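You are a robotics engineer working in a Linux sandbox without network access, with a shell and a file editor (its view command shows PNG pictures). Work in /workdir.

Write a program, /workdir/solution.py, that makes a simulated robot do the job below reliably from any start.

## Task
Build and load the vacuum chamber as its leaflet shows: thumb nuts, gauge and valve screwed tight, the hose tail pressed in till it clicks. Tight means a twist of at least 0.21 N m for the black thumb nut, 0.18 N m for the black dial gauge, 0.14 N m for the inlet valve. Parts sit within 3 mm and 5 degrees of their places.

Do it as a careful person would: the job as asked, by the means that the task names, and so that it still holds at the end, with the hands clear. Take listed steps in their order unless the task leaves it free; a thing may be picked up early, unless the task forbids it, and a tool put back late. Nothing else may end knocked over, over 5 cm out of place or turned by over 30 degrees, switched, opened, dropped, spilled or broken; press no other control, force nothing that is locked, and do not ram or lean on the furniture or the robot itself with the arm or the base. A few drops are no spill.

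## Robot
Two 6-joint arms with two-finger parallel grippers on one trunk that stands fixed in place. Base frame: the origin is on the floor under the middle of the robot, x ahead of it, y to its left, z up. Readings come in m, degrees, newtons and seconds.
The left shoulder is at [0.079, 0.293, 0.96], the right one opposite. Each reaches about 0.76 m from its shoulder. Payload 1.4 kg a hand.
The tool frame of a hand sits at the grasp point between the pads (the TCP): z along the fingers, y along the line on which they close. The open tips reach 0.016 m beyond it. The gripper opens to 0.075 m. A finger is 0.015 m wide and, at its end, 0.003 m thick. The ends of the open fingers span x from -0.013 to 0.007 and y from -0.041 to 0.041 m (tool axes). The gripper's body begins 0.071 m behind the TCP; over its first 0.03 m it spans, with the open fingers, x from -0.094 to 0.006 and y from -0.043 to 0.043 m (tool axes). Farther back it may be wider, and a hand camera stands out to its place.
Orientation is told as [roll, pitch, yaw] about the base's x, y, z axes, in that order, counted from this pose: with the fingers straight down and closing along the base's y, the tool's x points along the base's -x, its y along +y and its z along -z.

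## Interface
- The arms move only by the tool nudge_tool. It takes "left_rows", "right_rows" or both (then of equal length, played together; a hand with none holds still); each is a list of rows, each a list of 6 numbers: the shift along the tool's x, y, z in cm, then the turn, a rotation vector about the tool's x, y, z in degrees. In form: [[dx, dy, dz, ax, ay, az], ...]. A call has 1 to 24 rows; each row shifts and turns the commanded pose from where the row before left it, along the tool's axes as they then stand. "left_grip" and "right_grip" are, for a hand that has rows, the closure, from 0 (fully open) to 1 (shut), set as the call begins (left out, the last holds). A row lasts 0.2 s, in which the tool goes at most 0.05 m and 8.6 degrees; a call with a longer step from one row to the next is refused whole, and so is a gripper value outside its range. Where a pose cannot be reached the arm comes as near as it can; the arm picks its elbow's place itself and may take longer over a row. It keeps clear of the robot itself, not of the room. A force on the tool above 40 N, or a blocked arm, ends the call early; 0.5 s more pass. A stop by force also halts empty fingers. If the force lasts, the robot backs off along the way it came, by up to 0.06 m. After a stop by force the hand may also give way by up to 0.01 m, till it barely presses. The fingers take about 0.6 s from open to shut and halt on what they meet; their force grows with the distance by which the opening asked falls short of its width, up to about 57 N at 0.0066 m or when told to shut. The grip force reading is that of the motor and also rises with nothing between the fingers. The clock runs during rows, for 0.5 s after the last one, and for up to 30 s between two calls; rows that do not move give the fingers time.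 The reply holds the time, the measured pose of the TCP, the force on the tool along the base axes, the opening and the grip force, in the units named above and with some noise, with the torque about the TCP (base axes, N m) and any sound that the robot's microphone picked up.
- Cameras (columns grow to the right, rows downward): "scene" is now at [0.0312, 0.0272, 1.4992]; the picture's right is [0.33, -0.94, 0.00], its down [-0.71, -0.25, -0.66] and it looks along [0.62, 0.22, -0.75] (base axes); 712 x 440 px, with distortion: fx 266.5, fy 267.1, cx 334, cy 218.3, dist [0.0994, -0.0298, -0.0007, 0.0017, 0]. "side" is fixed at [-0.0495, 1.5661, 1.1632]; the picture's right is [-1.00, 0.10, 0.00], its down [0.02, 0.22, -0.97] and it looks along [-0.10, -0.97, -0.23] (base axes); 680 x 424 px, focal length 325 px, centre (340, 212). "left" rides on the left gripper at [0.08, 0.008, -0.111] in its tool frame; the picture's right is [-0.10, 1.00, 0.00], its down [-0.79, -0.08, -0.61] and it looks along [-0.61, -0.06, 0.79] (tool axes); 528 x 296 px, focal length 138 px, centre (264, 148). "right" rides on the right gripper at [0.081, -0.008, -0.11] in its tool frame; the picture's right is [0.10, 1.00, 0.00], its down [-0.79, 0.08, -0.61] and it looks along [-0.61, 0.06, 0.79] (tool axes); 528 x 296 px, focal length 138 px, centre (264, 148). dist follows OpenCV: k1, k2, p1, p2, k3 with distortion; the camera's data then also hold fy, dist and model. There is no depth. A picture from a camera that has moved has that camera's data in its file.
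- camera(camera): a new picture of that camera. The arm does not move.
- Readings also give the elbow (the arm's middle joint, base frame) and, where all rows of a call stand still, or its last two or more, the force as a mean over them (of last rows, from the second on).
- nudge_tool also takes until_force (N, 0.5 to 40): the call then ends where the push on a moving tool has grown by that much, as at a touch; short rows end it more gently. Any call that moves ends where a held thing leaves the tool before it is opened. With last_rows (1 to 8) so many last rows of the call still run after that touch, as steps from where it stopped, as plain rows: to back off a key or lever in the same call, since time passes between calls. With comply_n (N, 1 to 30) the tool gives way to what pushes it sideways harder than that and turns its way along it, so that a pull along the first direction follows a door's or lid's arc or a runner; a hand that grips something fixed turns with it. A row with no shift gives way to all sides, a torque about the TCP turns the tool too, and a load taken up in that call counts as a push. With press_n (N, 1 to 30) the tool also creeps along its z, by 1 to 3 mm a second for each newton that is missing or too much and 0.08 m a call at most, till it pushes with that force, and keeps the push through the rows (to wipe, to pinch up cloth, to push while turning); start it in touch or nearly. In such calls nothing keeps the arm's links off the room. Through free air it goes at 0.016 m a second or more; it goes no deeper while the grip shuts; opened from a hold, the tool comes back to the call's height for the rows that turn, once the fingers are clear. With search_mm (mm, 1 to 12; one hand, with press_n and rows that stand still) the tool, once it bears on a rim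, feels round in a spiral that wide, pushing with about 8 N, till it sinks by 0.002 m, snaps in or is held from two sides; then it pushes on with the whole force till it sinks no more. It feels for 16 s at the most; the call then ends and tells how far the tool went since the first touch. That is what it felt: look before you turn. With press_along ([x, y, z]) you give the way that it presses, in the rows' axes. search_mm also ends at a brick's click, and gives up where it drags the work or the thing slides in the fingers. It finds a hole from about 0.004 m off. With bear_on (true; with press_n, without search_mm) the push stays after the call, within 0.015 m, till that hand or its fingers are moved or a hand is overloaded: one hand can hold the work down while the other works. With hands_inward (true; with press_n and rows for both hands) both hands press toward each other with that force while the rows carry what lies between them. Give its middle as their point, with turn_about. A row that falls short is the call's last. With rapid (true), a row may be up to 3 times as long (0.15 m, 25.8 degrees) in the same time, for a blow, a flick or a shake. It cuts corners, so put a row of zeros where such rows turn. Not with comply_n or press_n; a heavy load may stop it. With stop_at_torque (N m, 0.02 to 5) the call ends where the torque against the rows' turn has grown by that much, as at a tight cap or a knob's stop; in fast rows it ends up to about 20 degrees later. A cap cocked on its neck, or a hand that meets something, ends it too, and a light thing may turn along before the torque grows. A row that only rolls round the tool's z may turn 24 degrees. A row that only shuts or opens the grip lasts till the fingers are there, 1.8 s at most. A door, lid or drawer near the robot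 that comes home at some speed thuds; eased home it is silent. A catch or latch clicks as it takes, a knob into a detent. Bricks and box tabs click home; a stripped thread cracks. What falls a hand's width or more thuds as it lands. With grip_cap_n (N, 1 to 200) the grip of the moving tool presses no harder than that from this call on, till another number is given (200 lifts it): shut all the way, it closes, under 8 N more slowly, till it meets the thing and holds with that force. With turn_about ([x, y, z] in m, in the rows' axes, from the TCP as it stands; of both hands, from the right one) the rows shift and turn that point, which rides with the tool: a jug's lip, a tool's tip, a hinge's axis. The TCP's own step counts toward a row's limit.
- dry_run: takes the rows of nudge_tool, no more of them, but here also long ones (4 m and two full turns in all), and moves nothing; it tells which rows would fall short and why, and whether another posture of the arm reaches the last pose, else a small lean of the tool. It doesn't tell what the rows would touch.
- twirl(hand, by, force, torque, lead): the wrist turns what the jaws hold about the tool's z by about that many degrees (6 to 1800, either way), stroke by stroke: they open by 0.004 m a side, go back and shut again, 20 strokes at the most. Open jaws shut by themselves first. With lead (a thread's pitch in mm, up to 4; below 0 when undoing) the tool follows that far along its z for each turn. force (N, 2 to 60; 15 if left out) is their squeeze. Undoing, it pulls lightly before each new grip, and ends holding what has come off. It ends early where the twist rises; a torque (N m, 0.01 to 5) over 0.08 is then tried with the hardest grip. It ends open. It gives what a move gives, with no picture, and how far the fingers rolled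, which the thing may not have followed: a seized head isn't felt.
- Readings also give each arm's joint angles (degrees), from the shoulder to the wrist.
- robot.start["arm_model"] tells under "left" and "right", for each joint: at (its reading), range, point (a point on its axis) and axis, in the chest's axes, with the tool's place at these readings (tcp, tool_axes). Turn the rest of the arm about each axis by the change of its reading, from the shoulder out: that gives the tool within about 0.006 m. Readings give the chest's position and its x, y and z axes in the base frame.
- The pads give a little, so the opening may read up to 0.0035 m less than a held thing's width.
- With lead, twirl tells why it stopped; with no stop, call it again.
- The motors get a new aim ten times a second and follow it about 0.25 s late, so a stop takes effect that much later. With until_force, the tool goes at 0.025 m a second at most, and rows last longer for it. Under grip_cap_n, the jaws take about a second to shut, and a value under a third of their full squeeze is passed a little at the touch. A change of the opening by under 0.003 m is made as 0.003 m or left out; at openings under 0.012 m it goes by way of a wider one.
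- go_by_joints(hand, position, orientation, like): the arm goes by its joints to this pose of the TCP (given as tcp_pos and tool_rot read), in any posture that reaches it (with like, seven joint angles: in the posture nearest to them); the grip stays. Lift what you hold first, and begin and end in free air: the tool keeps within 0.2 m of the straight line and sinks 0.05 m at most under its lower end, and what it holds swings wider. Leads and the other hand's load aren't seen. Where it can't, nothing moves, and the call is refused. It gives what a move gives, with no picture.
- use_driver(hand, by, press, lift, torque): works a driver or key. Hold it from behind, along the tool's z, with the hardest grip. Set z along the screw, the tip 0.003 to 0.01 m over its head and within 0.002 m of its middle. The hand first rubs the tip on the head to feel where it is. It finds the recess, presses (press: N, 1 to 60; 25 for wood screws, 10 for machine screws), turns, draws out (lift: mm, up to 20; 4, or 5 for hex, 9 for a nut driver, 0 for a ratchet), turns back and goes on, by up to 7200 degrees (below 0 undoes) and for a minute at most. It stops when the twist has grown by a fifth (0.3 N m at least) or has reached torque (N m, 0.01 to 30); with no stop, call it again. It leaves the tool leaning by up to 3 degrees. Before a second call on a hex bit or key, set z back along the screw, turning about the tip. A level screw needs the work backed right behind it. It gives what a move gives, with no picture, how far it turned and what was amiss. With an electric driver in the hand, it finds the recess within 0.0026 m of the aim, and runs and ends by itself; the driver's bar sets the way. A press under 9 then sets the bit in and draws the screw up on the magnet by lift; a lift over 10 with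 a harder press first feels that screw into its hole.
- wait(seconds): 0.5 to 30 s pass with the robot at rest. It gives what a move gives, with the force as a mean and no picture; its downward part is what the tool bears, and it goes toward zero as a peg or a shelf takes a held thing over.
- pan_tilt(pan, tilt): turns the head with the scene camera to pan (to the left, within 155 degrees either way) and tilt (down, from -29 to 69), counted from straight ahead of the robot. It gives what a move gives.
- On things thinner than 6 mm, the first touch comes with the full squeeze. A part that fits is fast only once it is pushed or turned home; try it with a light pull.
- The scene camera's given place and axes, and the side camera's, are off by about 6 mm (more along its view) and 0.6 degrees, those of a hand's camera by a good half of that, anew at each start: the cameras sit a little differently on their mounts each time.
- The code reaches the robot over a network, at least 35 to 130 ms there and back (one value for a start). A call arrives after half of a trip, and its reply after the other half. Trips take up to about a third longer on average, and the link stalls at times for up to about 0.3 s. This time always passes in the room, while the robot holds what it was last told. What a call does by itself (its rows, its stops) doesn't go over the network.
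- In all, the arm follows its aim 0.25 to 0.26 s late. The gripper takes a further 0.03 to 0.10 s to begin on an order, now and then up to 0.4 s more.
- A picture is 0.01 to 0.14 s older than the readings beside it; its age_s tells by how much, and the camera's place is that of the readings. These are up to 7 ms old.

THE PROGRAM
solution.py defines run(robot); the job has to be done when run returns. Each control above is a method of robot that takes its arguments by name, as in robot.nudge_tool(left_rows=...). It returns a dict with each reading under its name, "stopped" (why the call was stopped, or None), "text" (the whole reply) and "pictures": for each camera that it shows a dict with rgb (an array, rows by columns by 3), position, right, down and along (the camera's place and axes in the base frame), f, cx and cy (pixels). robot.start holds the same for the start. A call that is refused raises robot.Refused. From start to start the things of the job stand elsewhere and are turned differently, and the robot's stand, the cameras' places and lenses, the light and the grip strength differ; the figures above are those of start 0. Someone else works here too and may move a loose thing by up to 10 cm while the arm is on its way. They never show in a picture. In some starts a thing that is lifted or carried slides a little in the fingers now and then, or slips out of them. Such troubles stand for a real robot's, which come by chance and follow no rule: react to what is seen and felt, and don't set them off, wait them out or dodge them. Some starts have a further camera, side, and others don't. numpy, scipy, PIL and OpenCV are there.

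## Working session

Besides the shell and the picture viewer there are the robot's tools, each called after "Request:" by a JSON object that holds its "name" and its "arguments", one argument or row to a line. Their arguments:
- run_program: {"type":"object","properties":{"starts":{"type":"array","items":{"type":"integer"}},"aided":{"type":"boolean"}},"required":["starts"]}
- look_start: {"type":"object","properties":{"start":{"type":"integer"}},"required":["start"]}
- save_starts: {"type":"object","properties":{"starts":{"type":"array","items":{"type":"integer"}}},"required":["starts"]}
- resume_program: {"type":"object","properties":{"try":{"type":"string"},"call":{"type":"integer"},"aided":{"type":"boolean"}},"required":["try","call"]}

Start 0 reads:
clock: 0.0
left_tcp_pos: [0.351, 0.1805, 0.9615]
left_tool_rot: [-1.0, -0.3, -0.5]
left_contact_force: [0.2, 0.3, 0.0]
left_moment: [0.02, 0.05, -0.01]
left_opening: 0.075
left_finger_force: 0.1
left_joint angles: [19.3, 18.0, 0.0, 87.9, 73.6, 89.1, 18.8]
left_elbow: [0.1561, 0.2669, 1.2111]
right_tcp_pos: [0.2659, -0.4551, 1.0082]
right_tool_rot: [-0.1, 1.1, -0.7]
right_contact_force: [0.2, 1.1, 0.1]
right_moment: [0.0, 0.01, -0.01]
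right_opening: 0.075
right_finger_force: 0.1
right_joint angles: [-31.6, 5.8, 0.0, 92.3, 82.8, 90.6, -30.9]
right_elbow: [0.1001, -0.3239, 1.223]
chest position: [0.0002, -0.0001, 0.9601]
chest axes: [[1.0, 0.0004, 0.0], [-0.0004, 1.0, 0.0], [0.0, 0.0, 1.0]]
head pan, tilt: [19.4, 48.9]
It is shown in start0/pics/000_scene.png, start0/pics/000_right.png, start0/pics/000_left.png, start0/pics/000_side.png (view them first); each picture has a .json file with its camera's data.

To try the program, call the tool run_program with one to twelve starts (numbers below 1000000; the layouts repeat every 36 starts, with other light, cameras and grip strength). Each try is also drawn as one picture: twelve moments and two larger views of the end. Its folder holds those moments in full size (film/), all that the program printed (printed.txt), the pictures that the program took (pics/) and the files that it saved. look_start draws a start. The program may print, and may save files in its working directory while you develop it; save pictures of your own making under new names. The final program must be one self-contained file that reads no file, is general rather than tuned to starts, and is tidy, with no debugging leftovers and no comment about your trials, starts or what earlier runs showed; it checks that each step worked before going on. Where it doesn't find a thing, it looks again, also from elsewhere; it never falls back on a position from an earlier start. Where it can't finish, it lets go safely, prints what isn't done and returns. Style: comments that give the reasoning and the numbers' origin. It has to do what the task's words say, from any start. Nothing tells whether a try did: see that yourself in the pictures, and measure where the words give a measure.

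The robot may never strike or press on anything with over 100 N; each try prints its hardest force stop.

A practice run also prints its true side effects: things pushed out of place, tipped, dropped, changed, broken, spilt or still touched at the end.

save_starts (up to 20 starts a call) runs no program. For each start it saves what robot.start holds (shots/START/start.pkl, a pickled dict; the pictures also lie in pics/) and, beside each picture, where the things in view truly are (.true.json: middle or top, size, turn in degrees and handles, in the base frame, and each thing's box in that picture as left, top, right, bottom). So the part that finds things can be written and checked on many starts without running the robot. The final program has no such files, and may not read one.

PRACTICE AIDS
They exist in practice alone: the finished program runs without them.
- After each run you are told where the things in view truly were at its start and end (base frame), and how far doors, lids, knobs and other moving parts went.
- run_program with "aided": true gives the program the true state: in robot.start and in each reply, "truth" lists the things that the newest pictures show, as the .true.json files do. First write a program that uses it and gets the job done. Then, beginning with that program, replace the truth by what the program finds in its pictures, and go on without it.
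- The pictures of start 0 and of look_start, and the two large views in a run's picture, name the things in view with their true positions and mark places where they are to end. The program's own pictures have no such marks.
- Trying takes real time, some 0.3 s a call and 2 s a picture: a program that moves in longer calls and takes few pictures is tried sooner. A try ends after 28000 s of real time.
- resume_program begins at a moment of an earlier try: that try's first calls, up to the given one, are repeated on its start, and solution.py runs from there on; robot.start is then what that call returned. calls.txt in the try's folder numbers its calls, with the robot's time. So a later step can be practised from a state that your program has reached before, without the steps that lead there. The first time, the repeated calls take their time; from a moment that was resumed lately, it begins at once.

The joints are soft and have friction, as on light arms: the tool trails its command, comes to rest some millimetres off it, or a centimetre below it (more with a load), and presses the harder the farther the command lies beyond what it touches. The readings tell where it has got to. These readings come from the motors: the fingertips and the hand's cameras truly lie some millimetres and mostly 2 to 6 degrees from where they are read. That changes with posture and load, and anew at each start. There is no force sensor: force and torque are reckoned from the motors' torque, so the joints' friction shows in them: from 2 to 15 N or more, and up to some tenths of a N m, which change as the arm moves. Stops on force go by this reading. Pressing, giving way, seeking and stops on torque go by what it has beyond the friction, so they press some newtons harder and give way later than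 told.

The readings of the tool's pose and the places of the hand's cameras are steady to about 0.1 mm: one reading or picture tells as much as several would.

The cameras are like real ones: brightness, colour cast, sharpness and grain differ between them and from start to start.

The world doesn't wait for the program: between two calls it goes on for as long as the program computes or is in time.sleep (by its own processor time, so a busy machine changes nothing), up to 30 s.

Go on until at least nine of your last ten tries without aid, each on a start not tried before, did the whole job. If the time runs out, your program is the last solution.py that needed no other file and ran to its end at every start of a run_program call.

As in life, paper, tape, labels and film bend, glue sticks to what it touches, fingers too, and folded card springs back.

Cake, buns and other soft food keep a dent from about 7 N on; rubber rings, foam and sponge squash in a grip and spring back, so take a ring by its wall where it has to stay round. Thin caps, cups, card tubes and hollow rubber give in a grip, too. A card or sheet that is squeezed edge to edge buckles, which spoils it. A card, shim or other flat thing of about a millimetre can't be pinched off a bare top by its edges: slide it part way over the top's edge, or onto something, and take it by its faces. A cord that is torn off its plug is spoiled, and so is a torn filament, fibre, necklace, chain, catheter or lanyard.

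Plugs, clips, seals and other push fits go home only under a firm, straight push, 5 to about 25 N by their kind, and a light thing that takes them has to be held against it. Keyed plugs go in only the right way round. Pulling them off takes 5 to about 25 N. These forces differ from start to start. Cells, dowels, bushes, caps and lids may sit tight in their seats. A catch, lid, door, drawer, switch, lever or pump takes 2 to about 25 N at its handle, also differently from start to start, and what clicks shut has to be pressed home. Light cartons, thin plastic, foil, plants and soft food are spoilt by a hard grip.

```bash
cd /workdir; ls -laR . | head -50; cat start0/pics/*.json; nproc; free -g; python3 -V; pip list 2>/dev/null
```

```text
.:
total 16
drwxr-xr-x  4 agent agent 4096 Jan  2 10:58 .
drwxr-xr-x 22 root  root  4096 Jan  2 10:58 ..
drwxr-xr-x  2 agent agent 4096 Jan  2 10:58 pics
drwxr-xr-x  3 agent agent 4096 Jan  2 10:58 start0

./pics:
total 8
drwxr-xr-x 2 agent agent 4096 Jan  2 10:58 .
drwxr-xr-x 4 agent agent 4096 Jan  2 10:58 ..

./start0:
total 12
drwxr-xr-x 3 agent agent 4096 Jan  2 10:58 .
drwxr-xr-x 4 agent agent 4096 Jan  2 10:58 ..
drwxr-xr-x 2 agent agent 4096 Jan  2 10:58 pics

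./start0/pics:
total 1484
drwxr-xr-x 2 agent agent   4096 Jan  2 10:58 .
drwxr-xr-x 3 agent agent   4096 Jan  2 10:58 ..
-rw-r--r-- 1 agent agent    200 Jan  1  1970 000_left.json
-rw-r--r-- 1 agent agent 257846 Jan  1  1970 000_left.png
-rw-r--r-- 1 agent agent    200 Jan  1  1970 000_right.json
-rw-r--r-- 1 agent agent 251745 Jan  1  1970 000_right.png
-rw-r--r-- 1 agent agent    272 Jan  1  1970 000_scene.json
-rw-r--r-- 1 agent agent 513696 Jan  1  1970 000_scene.png
-rw-r--r-- 1 agent agent    198 Jan  1  1970 000_side.json
-rw-r--r-- 1 agent agent 463997 Jan  1  1970 000_side.png
{"position": [0.2698, 0.1916, 1.0714], "right": [0.1069, 0.9941, -0.0174], "down": [0.7834, -0.0735, 0.6172], "along": [0.6123, -0.0797, -0.7866], "f": 137.8, "cx": 264.0, "cy": 148.0, "age_s": 0.036}{"position": [0.1861, -0.4628, 1.1196], "right": [-0.0853, 0.9964, -0.0001], "down": [0.7989, 0.0684, 0.5975], "along": [0.5953, 0.0509, -0.8019], "f": 137.8, "cx": 264.0, "cy": 148.0, "age_s": 0.045}{"position": [0.0312, 0.0272, 1.4992], "right": [0.3318, -0.9434, 0.0], "down": [-0.711, -0.25, -0.6573], "along": [0.62, 0.2181, -0.7537], "f": 266.5, "cx": 334.0, "cy": 218.3, "fy": 267.1, "dist": [0.0994, -0.0298, -0.0007, 0.0017, 0], "model": "radial", "age_s": 0.021}{"position": [-0.0495, 1.5661, 1.1632], "right": [-0.9951, 0.0985, 0.0], "down": [0.0222, 0.2246, -0.9742], "along": [-0.096, -0.9695, -0.2257], "f": 324.7, "cx": 340.0, "cy": 212.0, "age_s": 0.044}2
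               total        used        free      shared  buff/cache   available
Mem:               3           0           3           0           0           3
Swap:              0           0           0
Python 3.13.15
```

View /workdir/start0/pics/000_scene.png

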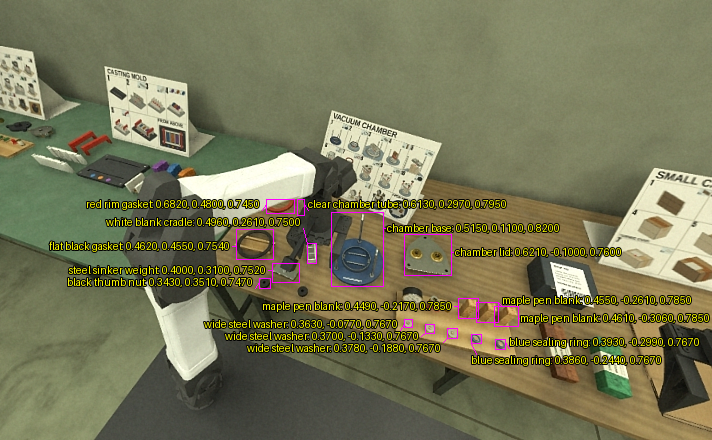

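View /workdir/start0/pics/000_right.png

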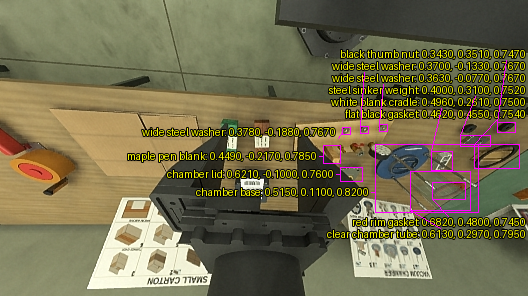

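View /workdir/start0/pics/000_left.png

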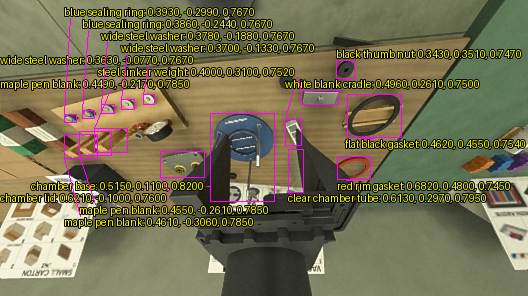

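View /workdir/start0/pics/000_side.png

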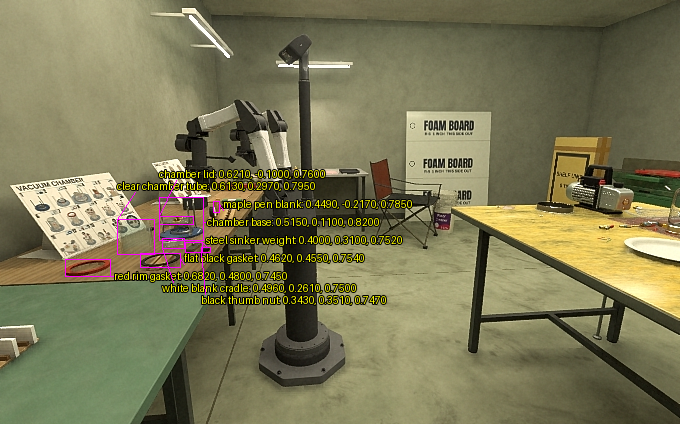

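Request:
{"name": "save_starts", "arguments": {
  "starts": [0,1,2,3,4,5,6,7,8,9,10,11]
}}

```text
shots/0: start.pkl, pics/000_scene.true.json, pics/000_right.true.json, pics/000_left.true.json, pics/000_side.true.json
shots/1: start.pkl, pics/000_scene.true.json, pics/000_right.true.json, pics/000_left.true.json, pics/000_side.true.json
shots/2: start.pkl, pics/000_scene.true.json, pics/000_right.true.json, pics/000_left.true.json, pics/000_side.true.json
shots/3: start.pkl, pics/000_scene.true.json, pics/000_right.true.json, pics/000_left.true.json, pics/000_side.true.json
shots/4: start.pkl, pics/000_scene.true.json, pics/000_right.true.json, pics/000_left.true.json, pics/000_side.true.json
shots/5: start.pkl, pics/000_scene.true.json, pics/000_right.true.json, pics/000_left.true.json, pics/000_side.true.json
shots/6: start.pkl, pics/000_scene.true.json, pics/000_right.true.json, pics/000_left.true.json, pics/000_side.true.json
shots/7: start.pkl, pics/000_scene.true.json, pics/000_right.true.json, pics/000_left.true.json, pics/000_side.true.json
shots/8: start.pkl, pics/000_scene.true.json, pics/000_right.true.json, pics/000_left.true.json, pics/000_side.true.json
shots/9: start.pkl, pics/000_scene.true.json, pics/000_right.true.json, pics/000_left.true.json, pics/000_side.true.json
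shots/10: start.pkl, pics/000_scene.true.json, pics/000_right.true.json, pics/000_left.true.json, pics/000_side.true.json
shots/11: start.pkl, pics/000_scene.true.json, pics/000_right.true.json, pics/000_left.true.json, pics/000_side.true.json
```

```bash
cd /workdir; ls shots shots/0 shots/0/pics; cat shots/0/pics/*scene.true.json; python3 -c "
import numpy, scipy, cv2, PIL; print(numpy.__version__, scipy.__version__, cv2.__version__, PIL.__version__)"; which gcc g++ cc
```

```text
shots:
0
1
10
11
2
3
4
5
6
7
8
9

shots/0:
pics
start.pkl

shots/0/pics:
000_left.json
000_left.png
000_left.true.json
000_right.json
000_right.png
000_right.true.json
000_scene.json
000_scene.png
000_scene.true.json
000_side.json
000_side.png
000_side.true.json
{"time_s": 0.0, "things": [{"name": "chamber base", "centre": [0.515, 0.11, 0.82], "size": [0.176, 0.176, 0.16], "yaw": -83.0, "tilt": 0, "foot_top_z": [0.74, 0.9], "box": [331, 212, 383, 286]}, {"name": "flat black gasket", "centre": [0.462, 0.455, 0.754], "size": [0.12, 0.12, 0.004], "yaw": -86.0, "tilt": 0, "foot_top_z": [0.752, 0.756], "box": [236, 229, 273, 259]}, {"name": "red rim gasket", "centre": [0.682, 0.48, 0.745], "size": [0.12, 0.12, 0.01], "yaw": -173.0, "tilt": 0, "foot_top_z": [0.74, 0.75], "box": [266, 199, 294, 213]}, {"name": "clear chamber tube", "centre": [0.613, 0.297, 0.795], "size": [0.108, 0.108, 0.11], "yaw": 98.0, "tilt": 0, "foot_top_z": [0.74, 0.85], "box": [297, 199, 304, 215]}, {"name": "white blank cradle", "centre": [0.496, 0.261, 0.75], "size": [0.075, 0.03, 0.02], "yaw": -155.0, "tilt": 0, "foot_top_z": [0.74, 0.76], "box": [307, 243, 316, 263]}, {"name": "steel sinker weight", "centre": [0.4, 0.31, 0.752], "size": [0.078, 0.03, 0.024], "yaw": -95.0, "tilt": 0, "foot_top_z": [0.74, 0.764], "box":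 [272, 263, 299, 282]}, {"name": "chamber lid", "centre": [0.621, -0.1, 0.76], "size": [0.141, 0.151, 0.016], "yaw": -80.0, "tilt": 0, "foot_top_z": [0.752, 0.768], "box": [404, 234, 451, 275]}, {"name": "maple pen blank", "centre": [0.449, -0.217, 0.785], "size": [0.02, 0.02, 0.08], "yaw": -82.0, "tilt": 0, "foot_top_z": [0.745, 0.825], "box": [458, 298, 478, 318]}, {"name": "maple pen blank", "centre": [0.455, -0.261, 0.785], "size": [0.02, 0.02, 0.08], "yaw": -82.0, "tilt": 0, "foot_top_z": [0.745, 0.825], "box": [476, 302, 498, 322]}, {"name": "maple pen blank", "centre": [0.461, -0.306, 0.785], "size": [0.02, 0.02, 0.08], "yaw": -82.0, "tilt": 0, "foot_top_z": [0.745, 0.825], "box": [494, 306, 518, 326]}, {"name": "wide steel washer", "centre": [0.363, -0.077, 0.767], "size": [0.022, 0.022, 0.002], "yaw": -82.0, "tilt": 0, "foot_top_z": [0.766, 0.768], "box": [404, 319, 412, 327]}, {"name": "wide steel washer", "centre": [0.37, -0.133, 0.767], "size": [0.022, 0.022, 0.002], "yaw": -82.0, "tilt": 0, "foot_top_z": [0.766, 0.768], "box": [425, 324, 434, 333]}, {"name": "wide steel washer", "centre": [0.378, -0.188, 0.767], "size": [0.022, 0.022, 0.002], "yaw": -82.0, "tilt": 0, "foot_top_z": [0.766, 0.768], "box": [447, 328, 457, 338]}, {"name": "blue sealing ring", "centre": [0.386, -0.244, 0.767], "size": [0.02, 0.02, 0.003], "yaw": -82.0, "tilt": 0, "foot_top_z": [0.766, 0.769], "box": [471, 334, 481, 343]}, {"name": "blue sealing ring", "centre": [0.393, -0.299, 0.767], "size": [0.02, 0.02, 0.003], "yaw": -82.0, "tilt": 0, "foot_top_z": [0.766, 0.769], "box": [495, 339, 505, 349]}, {"name": "black thumb nut", "centre": [0.343, 0.351, 0.747], "size": [0.03, 0.03, 0.015], "yaw": 45.0, "tilt": 0, "foot_top_z": [0.74, 0.755], "box": [259, 278, 270, 288]}]}2.3.5 1.16.1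 4.12.0 12.3.0which: no gcc in (/usr/local/sbin:/usr/local/bin:/usr/sbin:/usr/bin:/sbin:/bin)
which: no g++ in (/usr/local/sbin:/usr/local/bin:/usr/sbin:/usr/bin:/sbin:/bin)
which: no cc in (/usr/local/sbin:/usr/local/bin:/usr/sbin:/usr/bin:/sbin:/bin)
```

```bash
cd /workdir; python3 -c "
import pickle, json, glob
d=pickle.load(open('shots/0/start.pkl','rb'))
for k,v in d.items():
    if k=='pictures':
        for c,p in v.items(): print(c,{a:(b.shape if hasattr(b,'shape') and a=='rgb' else b) for a,b in p.items()})
    else: print(k,':',v)
for s in range(12):
    T={}
    for f in glob.glob(f'shots/{s}/pics/*.true.json'):
        for t in json.load(open(f))['things']:
            T[(t['name'],tuple(t['centre']))]=t
    if s<3:
      print('---',s)
      for k in sorted(T): t=T[k]; print(t['name'],t['centre'],t['size'],t['yaw'],t['tilt'],{a:b for a,b in t.items() if a not in ('name','centre','size','yaw','tilt','box','foot_top_z')})
"
python3 -c "
from PIL import Image
ims=[Image.open(f'/workdir/shots/{s}/pics/000_scene.png') for s in range(1,7)]
W=Image.new('RGB',(712*2,440*3))
for i,im in enumerate(ims): W.paste(im,((i%2)*712,(i//2)*440))
W.save('/tmp/m.png')"
```

```text
stopped : None
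text : clock: 0.0
left_tcp_pos: [0.351, 0.1805, 0.9615]
left_tool_rot: [-1.0, -0.3, -0.5]
left_contact_force: [0.2, 0.3, 0.0]
left_moment: [0.02, 0.05, -0.01]
left_opening: 0.075
left_finger_force: 0.1
left_joint angles: [19.3, 18.0, 0.0, 87.9, 73.6, 89.1, 18.8]
left_elbow: [0.1561, 0.2669, 1.2111]
right_tcp_pos: [0.2659, -0.4551, 1.0082]
right_tool_rot: [-0.1, 1.1, -0.7]
right_contact_force: [0.2, 1.1, 0.1]
right_moment: [0.0, 0.01, -0.01]
right_opening: 0.075
right_finger_force: 0.1
right_joint angles: [-31.6, 5.8, 0.0, 92.3, 82.8, 90.6, -30.9]
right_elbow: [0.1001, -0.3239, 1.223]
chest position: [0.0002, -0.0001, 0.9601]
chest axes: [[1.0, 0.0004, 0.0], [-0.0004, 1.0, 0.0], [0.0, 0.0, 1.0]]
head pan, tilt: [19.4, 48.9]
clock : 0.0
left_tcp_pos : [0.351, 0.1805, 0.9615]
left_tool_rot : [-1.0, -0.3, -0.5]
left_contact_force : [0.2, 0.3, 0.0]
left_moment : [0.02, 0.05, -0.01]
left_opening : 0.075
left_finger_force : 0.1
left_joint angles : [19.3, 18.0, 0.0, 87.9, 73.6, 89.1, 18.8]
left_elbow : [0.1561, 0.2669, 1.2111]
right_tcp_pos : [0.2659, -0.4551, 1.0082]
right_tool_rot : [-0.1, 1.1, -0.7]
right_contact_force : [0.2, 1.1, 0.1]
right_moment : [0.0, 0.01, -0.01]
right_opening : 0.075
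right_finger_force : 0.1
right_joint angles : [-31.6, 5.8, 0.0, 92.3, 82.8, 90.6, -30.9]
right_elbow : [0.1001, -0.3239, 1.223]
chest position : [0.0002, -0.0001, 0.9601]
chest axes : [[1.0, 0.0004, 0.0], [-0.0004, 1.0, 0.0], [0.0, 0.0, 1.0]]
head pan, tilt : [19.4, 48.9]
scene {'position': array([0.0312, 0.0272, 1.4992]), 'right': array([ 0.3318, -0.9434,  0.    ]), 'down': array([-0.711 , -0.25  , -0.6573]), 'along': array([ 0.62  ,  0.2181, -0.7537]), 'f': 266.5, 'cx': 334.0, 'cy': 218.3, 'fy': 267.1, 'dist': array([ 0.0994, -0.0298, -0.0007,  0.0017,  0.    ]), 'model': 'radial', 'age_s': 0.021, 'rgb': (440, 712, 3)}
right {'position': array([ 0.1861, -0.4628,  1.1196]), 'right': array([-8.530e-02,  9.964e-01, -1.000e-04]), 'down': array([0.7989, 0.0684, 0.5975]), 'along': array([ 0.5953,  0.0509, -0.8019]), 'f': 137.8, 'cx': 264.0, 'cy': 148.0, 'age_s': 0.045, 'rgb': (296, 528, 3)}
left {'position': array([0.2698, 0.1916, 1.0714]), 'right': array([ 0.1069,  0.9941, -0.0174]), 'down': array([ 0.7834, -0.0735,  0.6172]), 'along': array([ 0.6123, -0.0797, -0.7866]), 'f': 137.8, 'cx': 264.0, 'cy': 148.0, 'age_s': 0.036, 'rgb': (296, 528, 3)}
side {'position': array([-0.0495,  1.5661,  1.1632]), 'right': array([-0.9951,  0.0985,  0.    ]), 'down': array([ 0.0222,  0.2246, -0.9742]), 'along': array([-0.096 , -0.9695, -0.2257]), 'f': 324.7, 'cx': 340.0, 'cy': 212.0, 'age_s': 0.044, 'rgb': (424, 680, 3)}
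arm_model : {'left': {'at': [19.29, 17.97, 0.0, 87.86, 73.58, 89.13, 18.76], 'range': [[-148.0, 173.0], [-88.0, 118.0], [0.0, 0.0], [2.0, 175.0], [-88.0, 88.0], [2.0, 178.0], [-118.0, 118.0]], 'point': [[0.06, 0.3, -0.0409], [0.0789, 0.2934, 0.0], [0.0789, 0.2934, 0.0], [0.1557, 0.2665, 0.2511], [0.3937, 0.1832, 0.242], [0.4317, 0.1699, 0.1684], [0.3946, 0.1823, 0.1327]], 'axis': [[0.0, 0.0, -1.0], [0.3304, 0.9439, 0.0], [0.0, 0.0, 0.0], [0.3304, 0.9439, 0.0], [0.3304, 0.9439, 0.0], [0.9438, -0.3303, 0.0103], [-0.0047, 0.0178, 0.9998]], 'slides': [False, False, False, False, False, False, False], 'tcp': [0.3512, 0.1804, 0.0015], 'tool_axes': [[-0.9999, 0.0092, -0.0049], [0.0093, 0.9998, -0.0177], [0.0047, -0.0178, -0.9998]]}, 'right': {'at': [-31.6, 5.83, 0.0, 92.27, 82.76, 90.63, -30.91], 'range': [[-148.0, 173.0], [-88.0, 118.0], [0.0, 0.0], [2.0, 175.0], [-88.0, 88.0], [2.0, 178.0], [-118.0, 118.0]], 'point': [[0.06, -0.3, -0.0409], [0.077, -0.3105, 0.0], [0.077, -0.3105, 0.0], [0.0999, -0.3245, 0.2626], [0.3137, -0.456, 0.2875], [0.3464, -0.4762, 0.2129], [0.3121, -0.4555, 0.1782]], 'axis': [[0.0, 0.0, 1.0], [0.524, 0.8517, 0.0], [0.0, 0.0, 0.0], [0.524, 0.8517, 0.0], [0.524, 0.8517, 0.0], [-0.8516, 0.5239, 0.015], [-0.0185, -0.0014, -0.9998]], 'slides': [False, False, False, False, False, False, False], 'tcp': [0.2656, -0.4552, 0.0481], 'tool_axes': [[-0.9998, 0.012, 0.0185], [0.012, 0.9999, -0.0017], [-0.0185, -0.0014, -0.9998]]}}
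--- 0
black thumb nut [0.343, 0.351, 0.747] [0.03, 0.03, 0.015] 45.0 0 {}
blue sealing ring [0.386, -0.244, 0.767] [0.02, 0.02, 0.003] -82.0 0 {}
blue sealing ring [0.393, -0.299, 0.767] [0.02, 0.02, 0.003] -82.0 0 {}
chamber base [0.515, 0.11, 0.82] [0.176, 0.176, 0.16] -83.0 0 {}
chamber lid [0.621, -0.1, 0.76] [0.141, 0.151, 0.016] -80.0 0 {}
clear chamber tube [0.613, 0.297, 0.795] [0.108, 0.108, 0.11] 98.0 0 {}
flat black gasket [0.462, 0.455, 0.754] [0.12, 0.12, 0.004] -86.0 0 {}
maple pen blank [0.449, -0.217, 0.785] [0.02, 0.02, 0.08] -82.0 0 {}
maple pen blank [0.455, -0.261, 0.785] [0.02, 0.02, 0.08] -82.0 0 {}
maple pen blank [0.461, -0.306, 0.785] [0.02, 0.02, 0.08] -82.0 0 {}
red rim gasket [0.682, 0.48, 0.745] [0.12, 0.12, 0.01] -173.0 0 {}
steel sinker weight [0.4, 0.31, 0.752] [0.078, 0.03, 0.024] -95.0 0 {}
white blank cradle [0.496, 0.261, 0.75] [0.075, 0.03, 0.02] -155.0 0 {}
wide steel washer [0.363, -0.077, 0.767] [0.022, 0.022, 0.002] -82.0 0 {}
wide steel washer [0.37, -0.133, 0.767] [0.022, 0.022, 0.002] -82.0 0 {}
wide steel washer [0.378, -0.188, 0.767] [0.022, 0.022, 0.002] -82.0 0 {}
--- 1
black thumb nut [0.551, -0.003, 0.747] [0.03, 0.03, 0.015] -97.0 0 {}
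blue sealing ring [0.302, -0.289, 0.767] [0.02, 0.02, 0.003] -95.0 0 {}
blue sealing ring [0.307, -0.233, 0.767] [0.02, 0.02, 0.003] -95.0 0 {}
chamber base [0.426, 0.148, 0.82] [0.176, 0.176, 0.16] -89.0 0 {}
chamber lid [0.511, -0.138, 0.76] [0.141, 0.151, 0.016] -91.0 0 {}
clear chamber tube [0.5, 0.309, 0.795] [0.108, 0.108, 0.11] -91.0 0 {}
flat black gasket [0.334, 0.484, 0.754] [0.12, 0.12, 0.004] -85.0 0 {}
maple pen blank [0.366, -0.311, 0.785] [0.02, 0.02, 0.08] -95.0 0 {}
maple pen blank [0.37, -0.266, 0.785] [0.02, 0.02, 0.08] -95.0 0 {}
maple pen blank [0.374, -0.221, 0.785] [0.02, 0.02, 0.08] -95.0 0 {}
red rim gasket [0.6, 0.456, 0.745] [0.12, 0.12, 0.01] 88.0 0 {}
steel sinker weight [0.275, 0.343, 0.752] [0.078, 0.03, 0.024] 21.0 0 {}
white blank cradle [0.575, 0.138, 0.75] [0.075, 0.03, 0.02] 177.0 0 {}
wide steel washer [0.312, -0.178, 0.767] [0.022, 0.022, 0.002] -95.0 0 {}
wide steel washer [0.317, -0.122, 0.767] [0.022, 0.022, 0.002] -95.0 0 {}
wide steel washer [0.322, -0.066, 0.767] [0.022, 0.022, 0.002] -95.0 0 {}
--- 2
black thumb nut [0.535, 0.371, 0.747] [0.03, 0.03, 0.015] 170.0 0 {}
blue sealing ring [0.467, -0.224, 0.767] [0.02, 0.02, 0.003] -83.0 0 {}
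blue sealing ring [0.474, -0.28, 0.767] [0.02, 0.02, 0.003] -83.0 0 {}
chamber base [0.621, 0.117, 0.82] [0.176, 0.176, 0.16] -177.0 0 {}
chamber lid [0.678, -0.107, 0.76] [0.141, 0.151, 0.016] -86.0 0 {}
clear chamber tube [0.682, 0.307, 0.795] [0.108, 0.108, 0.11] -98.0 0 {}
flat black gasket [0.523, 0.481, 0.754] [0.12, 0.12, 0.004] -107.0 0 {}
maple pen blank [0.53, -0.198, 0.785] [0.02, 0.02, 0.08] -83.0 0 {}
maple pen blank [0.536, -0.243, 0.785] [0.02, 0.02, 0.08] -83.0 0 {}
maple pen blank [0.541, -0.288, 0.785] [0.02, 0.02, 0.08] -83.0 0 {}
red rim gasket [0.696, 0.448, 0.745] [0.12, 0.12, 0.01] 88.0 0 {}
steel sinker weight [0.456, 0.155, 0.752] [0.078, 0.03, 0.024] 69.0 0 {}
white blank cradle [0.524, 0.277, 0.75] [0.075, 0.03, 0.02] 105.0 0 {}
wide steel washer [0.447, -0.057, 0.767] [0.022, 0.022, 0.002] -83.0 0 {}
wide steel washer [0.454, -0.113, 0.767] [0.022, 0.022, 0.002] -83.0 0 {}
wide steel washer [0.46, -0.168, 0.767] [0.022, 0.022, 0.002] -83.0 0 {}
```

View /tmp/m.png

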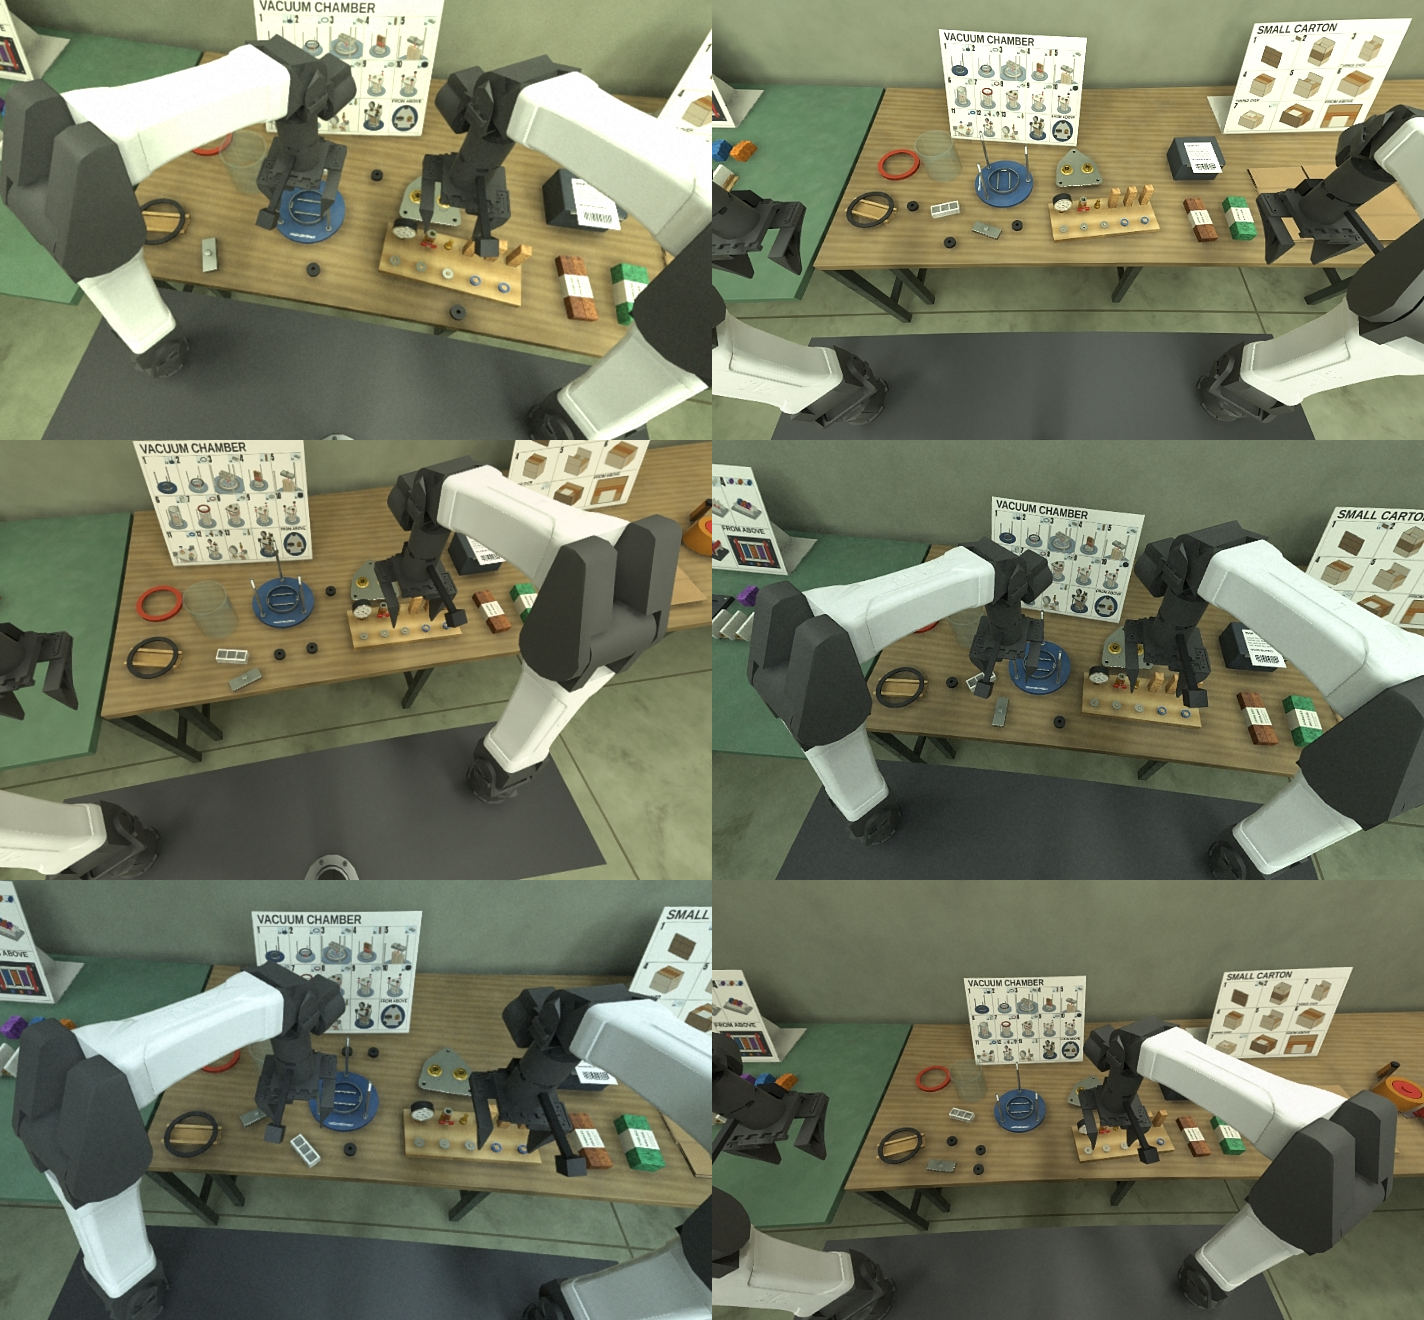

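```bash
mkdir -p /workdir/dev; cd /workdir; cat > dev/base0.py <<'EOF'
import numpy as np, pickle, json
from scipy.spatial.transform import Rotation as Rot
R0=np.diag([-1.,1,-1])
def rpy2R(r): return Rot.from_euler('xyz',r,degrees=True).as_matrix()@R0
def R2rpy(R): return Rot.from_matrix(R@R0.T).as_euler('xyz',degrees=True)
class A:
    def __init__(s,robot):
        s.r=robot; s.last=robot.start; s.log=[]
    def pose(s,h): return np.array(s.last[h+'_tcp_pos']),rpy2R(s.last[h+'_tool_rot'])
    def call(s,name,**k):
        r=getattr(s.r,name)(**k)
        if 'left_tcp_pos' in r or 'right_tcp_pos' in r:
            s.last={**s.last,**r}
        return r
    def rows(s,p0,Ra,p1,Rb,v=0.04,w=8):
        rv=Rot.from_matrix(Ra.T@Rb).as_rotvec()
        n=int(max(1,np.ceil(np.linalg.norm(p1-p0)/v),np.ceil(np.degrees(np.linalg.norm(rv))/w)))
        out=[];R=Ra
        for i in range(n):
            out.append(list(100*R.T@(p1-p0)/n)+list(np.degrees(rv)/n))
            R=R@Rot.from_rotvec(rv/n).as_matrix()
        return [[float(x) for x in r] for r in out]
    def goto(s,h,p,R,**k):
        p0,Ra=s.pose(h)
        rows=s.rows(p0,Ra,np.array(p,float),R)
        for i in range(0,len(rows),24):
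            r=s.call('nudge_tool',**{h+'_rows':rows[i:i+24]},**k)
        p1,R1=s.pose(h)
        print(h,'goto',np.round(p,4),np.round(R2rpy(R),1),'->',p1,s.last[h+'_tool_rot'],r['stopped'],s.last[h+'_joint angles'],s.last[h+'_contact_force'])
        return r
EOF
cat dev/base0.py > solution.py; cat >> solution.py <<'EOF'
def run(robot):
    a=A(robot)
    print(json.dumps(robot.start.get('truth'),default=str)[:1500])
    r=a.call('nudge_tool',left_rows=[[0,0,0,0,0,0]])
    print(r['text']); print(r.keys(), r['pictures'].keys())
    for i in range(3):
        r=a.call('nudge_tool',left_rows=[[0,0,0,0,0,0]]); print(a.pose('left')[0],a.last['left_tool_rot'],r['clock'])
    r=a.call('dry_run',left_rows=[[0,0,-20,0,0,0],[-60,0,0,0,0,0]]); print(r)
    a.goto('left',[0.35,0.18,1.05],rpy2R([0,0,0]))
    r=a.call('camera',camera='left'); print(r['text'],r.keys())
    a.goto('left',[0.55,0.13,1.05],rpy2R([0,-40,0]))
    r=a.call('camera',camera='left')
    a.goto('left',[0.62,0.13,1.05],rpy2R([0,-60,0]))
    r=a.call('camera',camera='left')
    r=a.call('pan_tilt',pan=5,tilt=35); print(r['text'],r['pictures'].keys())
    r=a.call('camera',camera='scene')
EOF
```

```text
(no output)
```

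Request:
{"name": "run_program", "arguments": {
  "starts": [1],
  "aided": true
}}

```text
start 1: the program ran to its end; ended at 9 s after 13 calls; force stops 0; side effects: none; picture: runs/002_start1/film.png
truly, at the start (base frame, m): chamber base middle [0.426, 0.148, 0.82], turned -89.0 degrees; flat black gasket middle [0.334, 0.484, 0.754], turned -85.0 degrees; red rim gasket middle [0.6, 0.456, 0.745], turned 88.0 degrees; clear chamber tube middle [0.5, 0.309, 0.795], turned -91.0 degrees; white blank cradle middle [0.575, 0.138, 0.75], turned 177.0 degrees; steel sinker weight middle [0.275, 0.343, 0.752], turned 21.0 degrees; chamber lid middle [0.511, -0.138, 0.76], turned -91.0 degrees; maple pen blank middle [0.374, -0.221, 0.785], turned -95.0 degrees; maple pen blank middle [0.37, -0.266, 0.785], turned -95.0 degrees; maple pen blank middle [0.366, -0.311, 0.785], turned -95.0 degrees; wide steel washer middle [0.322, -0.066, 0.767], turned -95.0 degrees; wide steel washer middle [0.317, -0.122, 0.767], turned -95.0 degrees; wide steel washer middle [0.312, -0.178, 0.767], turned -95.0 degrees; blue sealing ring middle [0.307, -0.233, 0.767], turned -95.0 degrees; blue sealing ring middle [0.302, -0.289, 0.767], turned -95.0 degrees; black thumb nut middle [0.551, -0.003, 0.747], turned -97.0 degrees
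truly, at the end (base frame, m): chamber base middle [0.426, 0.148, 0.82], turned -89.0 degrees; flat black gasket middle [0.334, 0.484, 0.754], turned -85.0 degrees; red rim gasket middle [0.6, 0.456, 0.745], turned 88.0 degrees; clear chamber tube middle [0.5, 0.309, 0.795], turned -91.0 degrees; white blank cradle middle [0.575, 0.138, 0.75], turned 177.0 degrees; steel sinker weight middle [0.275, 0.343, 0.752], turned 21.0 degrees; chamber lid middle [0.511, -0.138, 0.76], turned -91.0 degrees; maple pen blank middle [0.374, -0.221, 0.785], turned -95.0 degrees; maple pen blank middle [0.37, -0.266, 0.785], turned -95.0 degrees; maple pen blank middle [0.366, -0.311, 0.785], turned -95.0 degrees; wide steel washer middle [0.322, -0.066, 0.767], turned -95.0 degrees; wide steel washer middle [0.317, -0.122, 0.767], turned -95.0 degrees; wide steel washer middle [0.312, -0.178, 0.767], turned -95.0 degrees; blue sealing ring middle [0.307, -0.233, 0.767], turned -95.0 degrees; blue sealing ring middle [0.302, -0.289, 0.767], turned -95.0 degrees; black thumb nut middle [0.551, -0.003, 0.747], turned -97.0 degrees
'tilt': 0, 'foot_top_z': [0.745, 0.825]}, {'name': 'maple pen blank', 'centre': [0.37, -0.266, 0.785], 'size': [0.02, 0.02, 0.08], 'yaw': -95.0, 'tilt': 0, 'foot_top_z': [0.745, 0.825]}, {'name': 'maple pen blank', 'centre': [0.366, -0.311, 0.785], 'size': [0.02, 0.02, 0.08], 'yaw': -95.0, 'tilt': 0, 'foot_top_z': [0.745, 0.825]}, {'name': 'wide steel washer', 'centre': [0.322, -0.066, 0.767], 'size': [0.022, 0.022, 0.002], 'yaw': -95.0, 'tilt': 0, 'foot_top_z': [0.766, 0.768]}, {'name': 'wide steel washer', 'centre': [0.317, -0.122, 0.767], 'size': [0.022, 0.022, 0.002], 'yaw': -95.0, 'tilt': 0, 'foot_top_z': [0.766, 0.768]}, {'name': 'wide steel washer',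 'centre': [0.312, -0.178, 0.767], 'size': [0.022, 0.022, 0.002], 'yaw': -95.0, 'tilt': 0, 'foot_top_z': [0.766, 0.768]}, {'name': 'blue sealing ring', 'centre': [0.307, -0.233, 0.767], 'size': [0.02, 0.02, 0.003], 'yaw': -95.0, 'tilt': 0, 'foot_top_z': [0.766, 0.769]}, {'name': 'blue sealing ring', 'centre': [0.302, -0.289, 0.767], 'size': [0.02, 0.02, 0.003], 'yaw': -95.0, 'tilt': 0, 'foot_top_z': [0.766, 0.769]}, {'name': 'black thumb nut', 'centre': [0.551, -0.003, 0.747], 'size': [0.03, 0.03, 0.015], 'yaw': -97.0, 'tilt': 0, 'foot_top_z': [0.74, 0.755]}], 'pictures': {}}
left goto [0.35 0.18 1.05] [0. 0. 0.] -> [0.3372 0.161  1.0236] [-0.3, -1.5, 0.4] None [23.5, 16.9, 0.0, 74.9, 86.7, 90.3, 23.9] [-1.6, 0.0, -1.8]
taken dict_keys(['stopped', 'text', 'taken', 'truth', 'pictures'])
left goto [0.55 0.13 1.05] [  0. -40.   0.] -> [0.5355 0.1268 1.0445] [-1.0, -36.4, -0.5] None [22.4, 33.7, 0.0, 50.2, 61.4, 101.8, 17.9] [-3.2, 0.8, -2.8]
left goto [0.62 0.13 1.05] [  0. -60.   0.] -> [0.627  0.1291 1.0424] [0.7, -58.8, -1.1] None [20.9, 33.6, 0.0, 64.3, 25.0, 107.5, 10.6] [2.2, -0.8, 1.4]
clock: 8.7
left_tcp_pos: [0.6338, 0.1285, 1.0494]
left_tool_rot: [0.3, -61.2, -0.7]
left_contact_force: [2.9, -0.8, 2.0]
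left_moment: [0.0, 0.07, -0.02]
left_opening: 0.075
left_finger_force: 0.1
left_joint angles: [20.8, 33.5, 0.0, 64.4, 22.4, 107.9, 10.0]
left_elbow: [0.2149, 0.241, 1.1799]
right_tcp_pos: [0.3088, -0.1231, 0.9624]
right_tool_rot: [1.4, -0.3, 0.9]
right_contact_force: [0.0, 0.1, -0.2]
right_moment: [0.0, -0.01, 0.01]
right_opening: 0.075
right_finger_force: 0.0
right_joint angles: [30.7, 14.6, 0.0, 92.0, 72.5, 89.0, 29.9]
right_elbow: [0.1339, -0.256, 1.216]
chest position: [-0.0, -0.0001, 0.9599]
chest axes: [[1.0, 0.0, 0.0], [0.0, 1.0, 0.0], [0.0, 0.0, 1.0]]
head pan, tilt: [5.0, 35.1] dict_keys([])
```

```bash
cd /workdir; ls -R runs/002_start1 | head -50; cut -c1-420 runs/002_start1/printed.txt | sed -n '22,32p'; cat runs/002_start1/calls.txt | cut -c1-200; python3 -c "
from PIL import Image
import glob
fs=sorted(glob.glob('runs/002_start1/pics/*left.png')); print(fs)
ims=[Image.open(f).rotate(180).resize((1056,592),Image.LANCZOS) for f in fs[-2:]]
W=Image.new('RGB',(1056,592*2))
for i,im in enumerate(ims): W.paste(im,(0,i*592))
W.save('/tmp/m.png')"
```

```text
runs/002_start1:
calls.txt
film
film.png
pics
printed.txt
solution.py

runs/002_start1/film:
00_0s.png
01_0s.png
02_6s.png
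03_6s.png
04_6s.png
05_6s.png
06_9s.png
07_9s.png
08_9s.png
09_9s.png
10_9s.png
11_9s.png

runs/002_start1/pics:
000_left.json
000_left.png
000_right.json
000_right.png
000_scene.json
000_scene.png
000_side.json
000_side.png
007_left.json
007_left.png
010_left.json
010_left.png
012_left.json
012_left.png
014_scene.json
014_scene.png
chest position: [-0.0, -0.0001, 0.9599]
chest axes: [[1.0, 0.0, 0.0], [0.0, 1.0, 0.0], [0.0, 0.0, 1.0]]
head pan, tilt: [10.0, 61.8]
dict_keys(['stopped', 'text', 'clock', 'left_tcp_pos', 'left_tool_rot', 'left_contact_force', 'left_mean force', 'left_moment', 'left_opening', 'left_finger_force', 'left_joint angles', 'left_elbow', 'right_tcp_pos', 'right_tool_rot', 'right_contact_force', 'right_mean force', 'right_moment', 'right_opening', 'right_finger_force', 'right_joint angles', 'right_elbow', "left joints allow a turn about the tool's z of", 
[0.3108 0.1251 0.9625] [-0.2, -0.8, -0.8] 1.5
[0.3108 0.1251 0.9625] [-0.2, -0.8, -0.8] 2.3
[0.3108 0.1251 0.9625] [-0.2, -0.8, -0.8] 3.0
{'stopped': None, 'text': 'left hand would fall short: row 1, 2 (row 1: joint 4 at its end (1 is at the shoulder); short by 0.136 m and 0.0 degrees; no clear posture reaches the last pose from here)', 'left hand would fall short': 'row 1, 2 (row 1: joint 4 at its end (1 is at the shoulder); short by 0.136 m and 0.0 degrees; no clear posture reaches the last pose from here)', 'truth': [{'name': 'chamber base', 'centre
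left goto [0.35 0.18 1.05] [0. 0. 0.] -> [0.3372 0.161  1.0236] [-0.3, -1.5, 0.4] None [23.5, 16.9, 0.0, 74.9, 86.7, 90.3, 23.9] [-1.6, 0.0, -1.8]
taken dict_keys(['stopped', 'text', 'taken', 'truth', 'pictures'])
left goto [0.55 0.13 1.05] [  0. -40.   0.] -> [0.5355 0.1268 1.0445] [-1.0, -36.4, -0.5] None [22.4, 33.7, 0.0, 50.2, 61.4, 101.8, 17.9] [-3.2, 0.8, -2.8]
1 0.8 s nudge_tool
2 1.5 s nudge_tool
3 2.3 s nudge_tool
4 3.0 s nudge_tool
5 3.1 s dry_run
6 4.3 s nudge_tool
7 4.4 s camera
8 6.1 s nudge_tool
9 6.2 s camera
10 7.3 s nudge_tool
11 7.4 s camera
12 8.7 s pan_tilt
13 8.8 s camera
['runs/002_start1/pics/000_left.png', 'runs/002_start1/pics/007_left.png', 'runs/002_start1/pics/010_left.png', 'runs/002_start1/pics/012_left.png']
```

View /tmp/m.png

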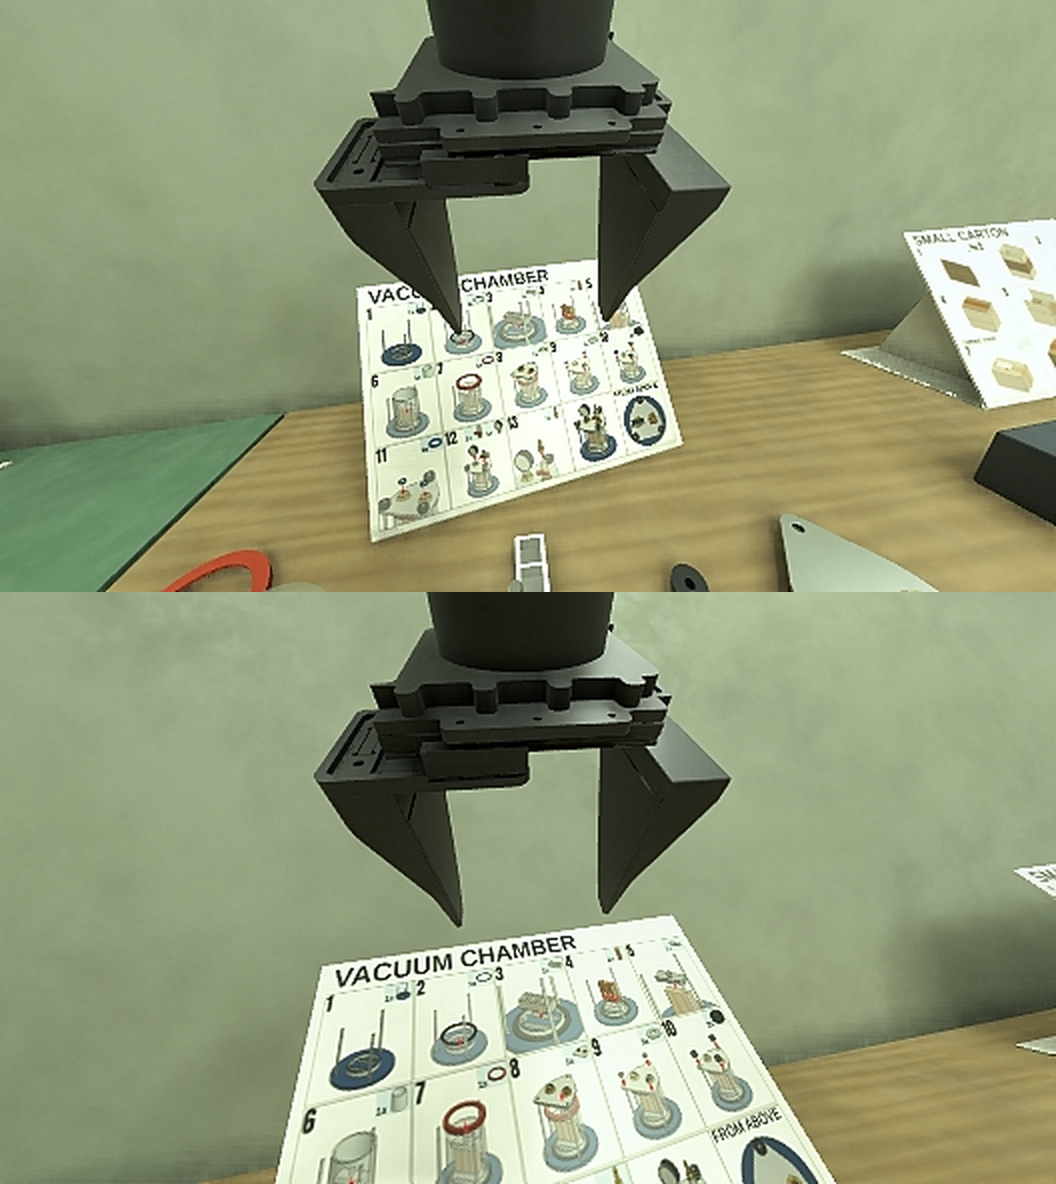

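```bash
cd /workdir; cat > dev/tri.py <<'EOF'
import json, numpy as np
def cam(f): 
    c=json.load(open(f)); return c
def ray(c,u,v):
    d=np.array(c['right'])*(u-c['cx'])/c['f']+np.array(c['down'])*(v-c['cy'])/c['f']+np.array(c['along']); return np.array(c['position']),d/np.linalg.norm(d)
def tri(rs):
    A=sum(np.eye(3)-np.outer(d,d) for o,d in rs); b=sum((np.eye(3)-np.outer(d,d))@o for o,d in rs); return np.linalg.solve(A,b)
def onz(r,z): o,d=r; return o+d*(z-o[2])/d[2]
if __name__=='__main__':
    a=cam('runs/002_start1/pics/010_left.json'); b=cam('runs/002_start1/pics/012_left.json')
    f=lambda c,x,y: ray(c,528-x/2,296-y/2)
    print(tri([f(a,357,287),f(b,321,374)]),tri([f(a,597,260),f(b,673,323)]))
    print(onz(f(a,682,443),0.74),onz(f(a,373,542),0.74))
    s=cam('runs/002_start1/pics/000_scene.json'); print(onz(ray(s,422,135),0.74),onz(ray(s,268,135),0.74))
EOF
python3 dev/tri.py; grep -o "left joints allow.*" runs/002_start1/printed.txt | cut -c1-300; sed -n 2,12p runs/002_start1/printed.txt | cut -c1-200
```

```text
[0.8114958  0.34769669 1.00263427] [0.66457001 0.04174219 1.03539733]
[ 0.7336275  -0.11990099  0.74      ] [0.64948757 0.30603775 0.74      ]
[ 0.71251433 -0.11508752  0.74      ] [0.63860312 0.3062235  0.74      ]
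left joints allow a turn about the tool's z of: [160.0, -90.0]
left joints allow a turn about the tool's z of", 'chest position', 'chest axes', 'head pan, tilt', 'truth', 'pictures']) dict_keys([])
clock: 0.8
left_tcp_pos: [0.3108, 0.1251, 0.9625]
left_tool_rot: [-0.2, -0.8, -0.8]
left_contact_force: [-0.4, 0.6, -0.6]
left_mean force: [-0.05, 0.4, -0.05]
left_moment: [0.0, -0.04, 0.0]
left_opening: 0.075
left_finger_force: 0.2
left_joint angles: [30.9, 14.8, 0.0, 91.6, 72.8, 90.2, 30.1]
left_elbow: [0.135, 0.2551, 1.2152]
right_tcp_pos: [0.3088, -0.1231, 0.9624]
```

```bash
cd /workdir; cat dev/base0.py > solution.py; cat >> solution.py <<'EOF'
def run(robot):
    a=A(robot)
    def P(tag):
        l=a.last; print(tag,l['clock'],l['left_tcp_pos'],l['left_tool_rot'],l['left_contact_force'],l['left_joint angles'],file=out)
    out=open('log.txt','w')
    Z=[0,0,0,0,0,0]
    P('start')
    a.call('nudge_tool',left_rows=[[-1.5,2,-3,0,0,0]]*3); P('move +4.5,+6,+9')
    for i in range(2): a.call('wait',seconds=0.5); P(' wait')
    a.call('nudge_tool',left_rows=[Z]); P(' zero')
    a.call('nudge_tool',left_rows=[[1.5,-2,3,0,0,0]]*3); P('move back')
    a.call('nudge_tool',left_rows=[Z]); P(' zero')
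    a.call('nudge_tool',left_rows=[Z]); P(' zero')
    a.call('nudge_tool',left_rows=[[-1.5,2,-3,0,0,0]]*3+[Z]*3); P('move +4.5,+6,+9 & 3 zero')
    a.call('wait',seconds=2); P(' wait')
    for ax,nm in ((0,'x'),(1,'y'),(2,'z')):
        for sg in (1,-1):
            for i in range(6):
                r=list(Z); r[ax]=0.1*sg
                a.call('nudge_tool',left_rows=[r,Z]); P(f' {nm}{sg}')
    out.close()
EOF
```

```text
(no output)
```

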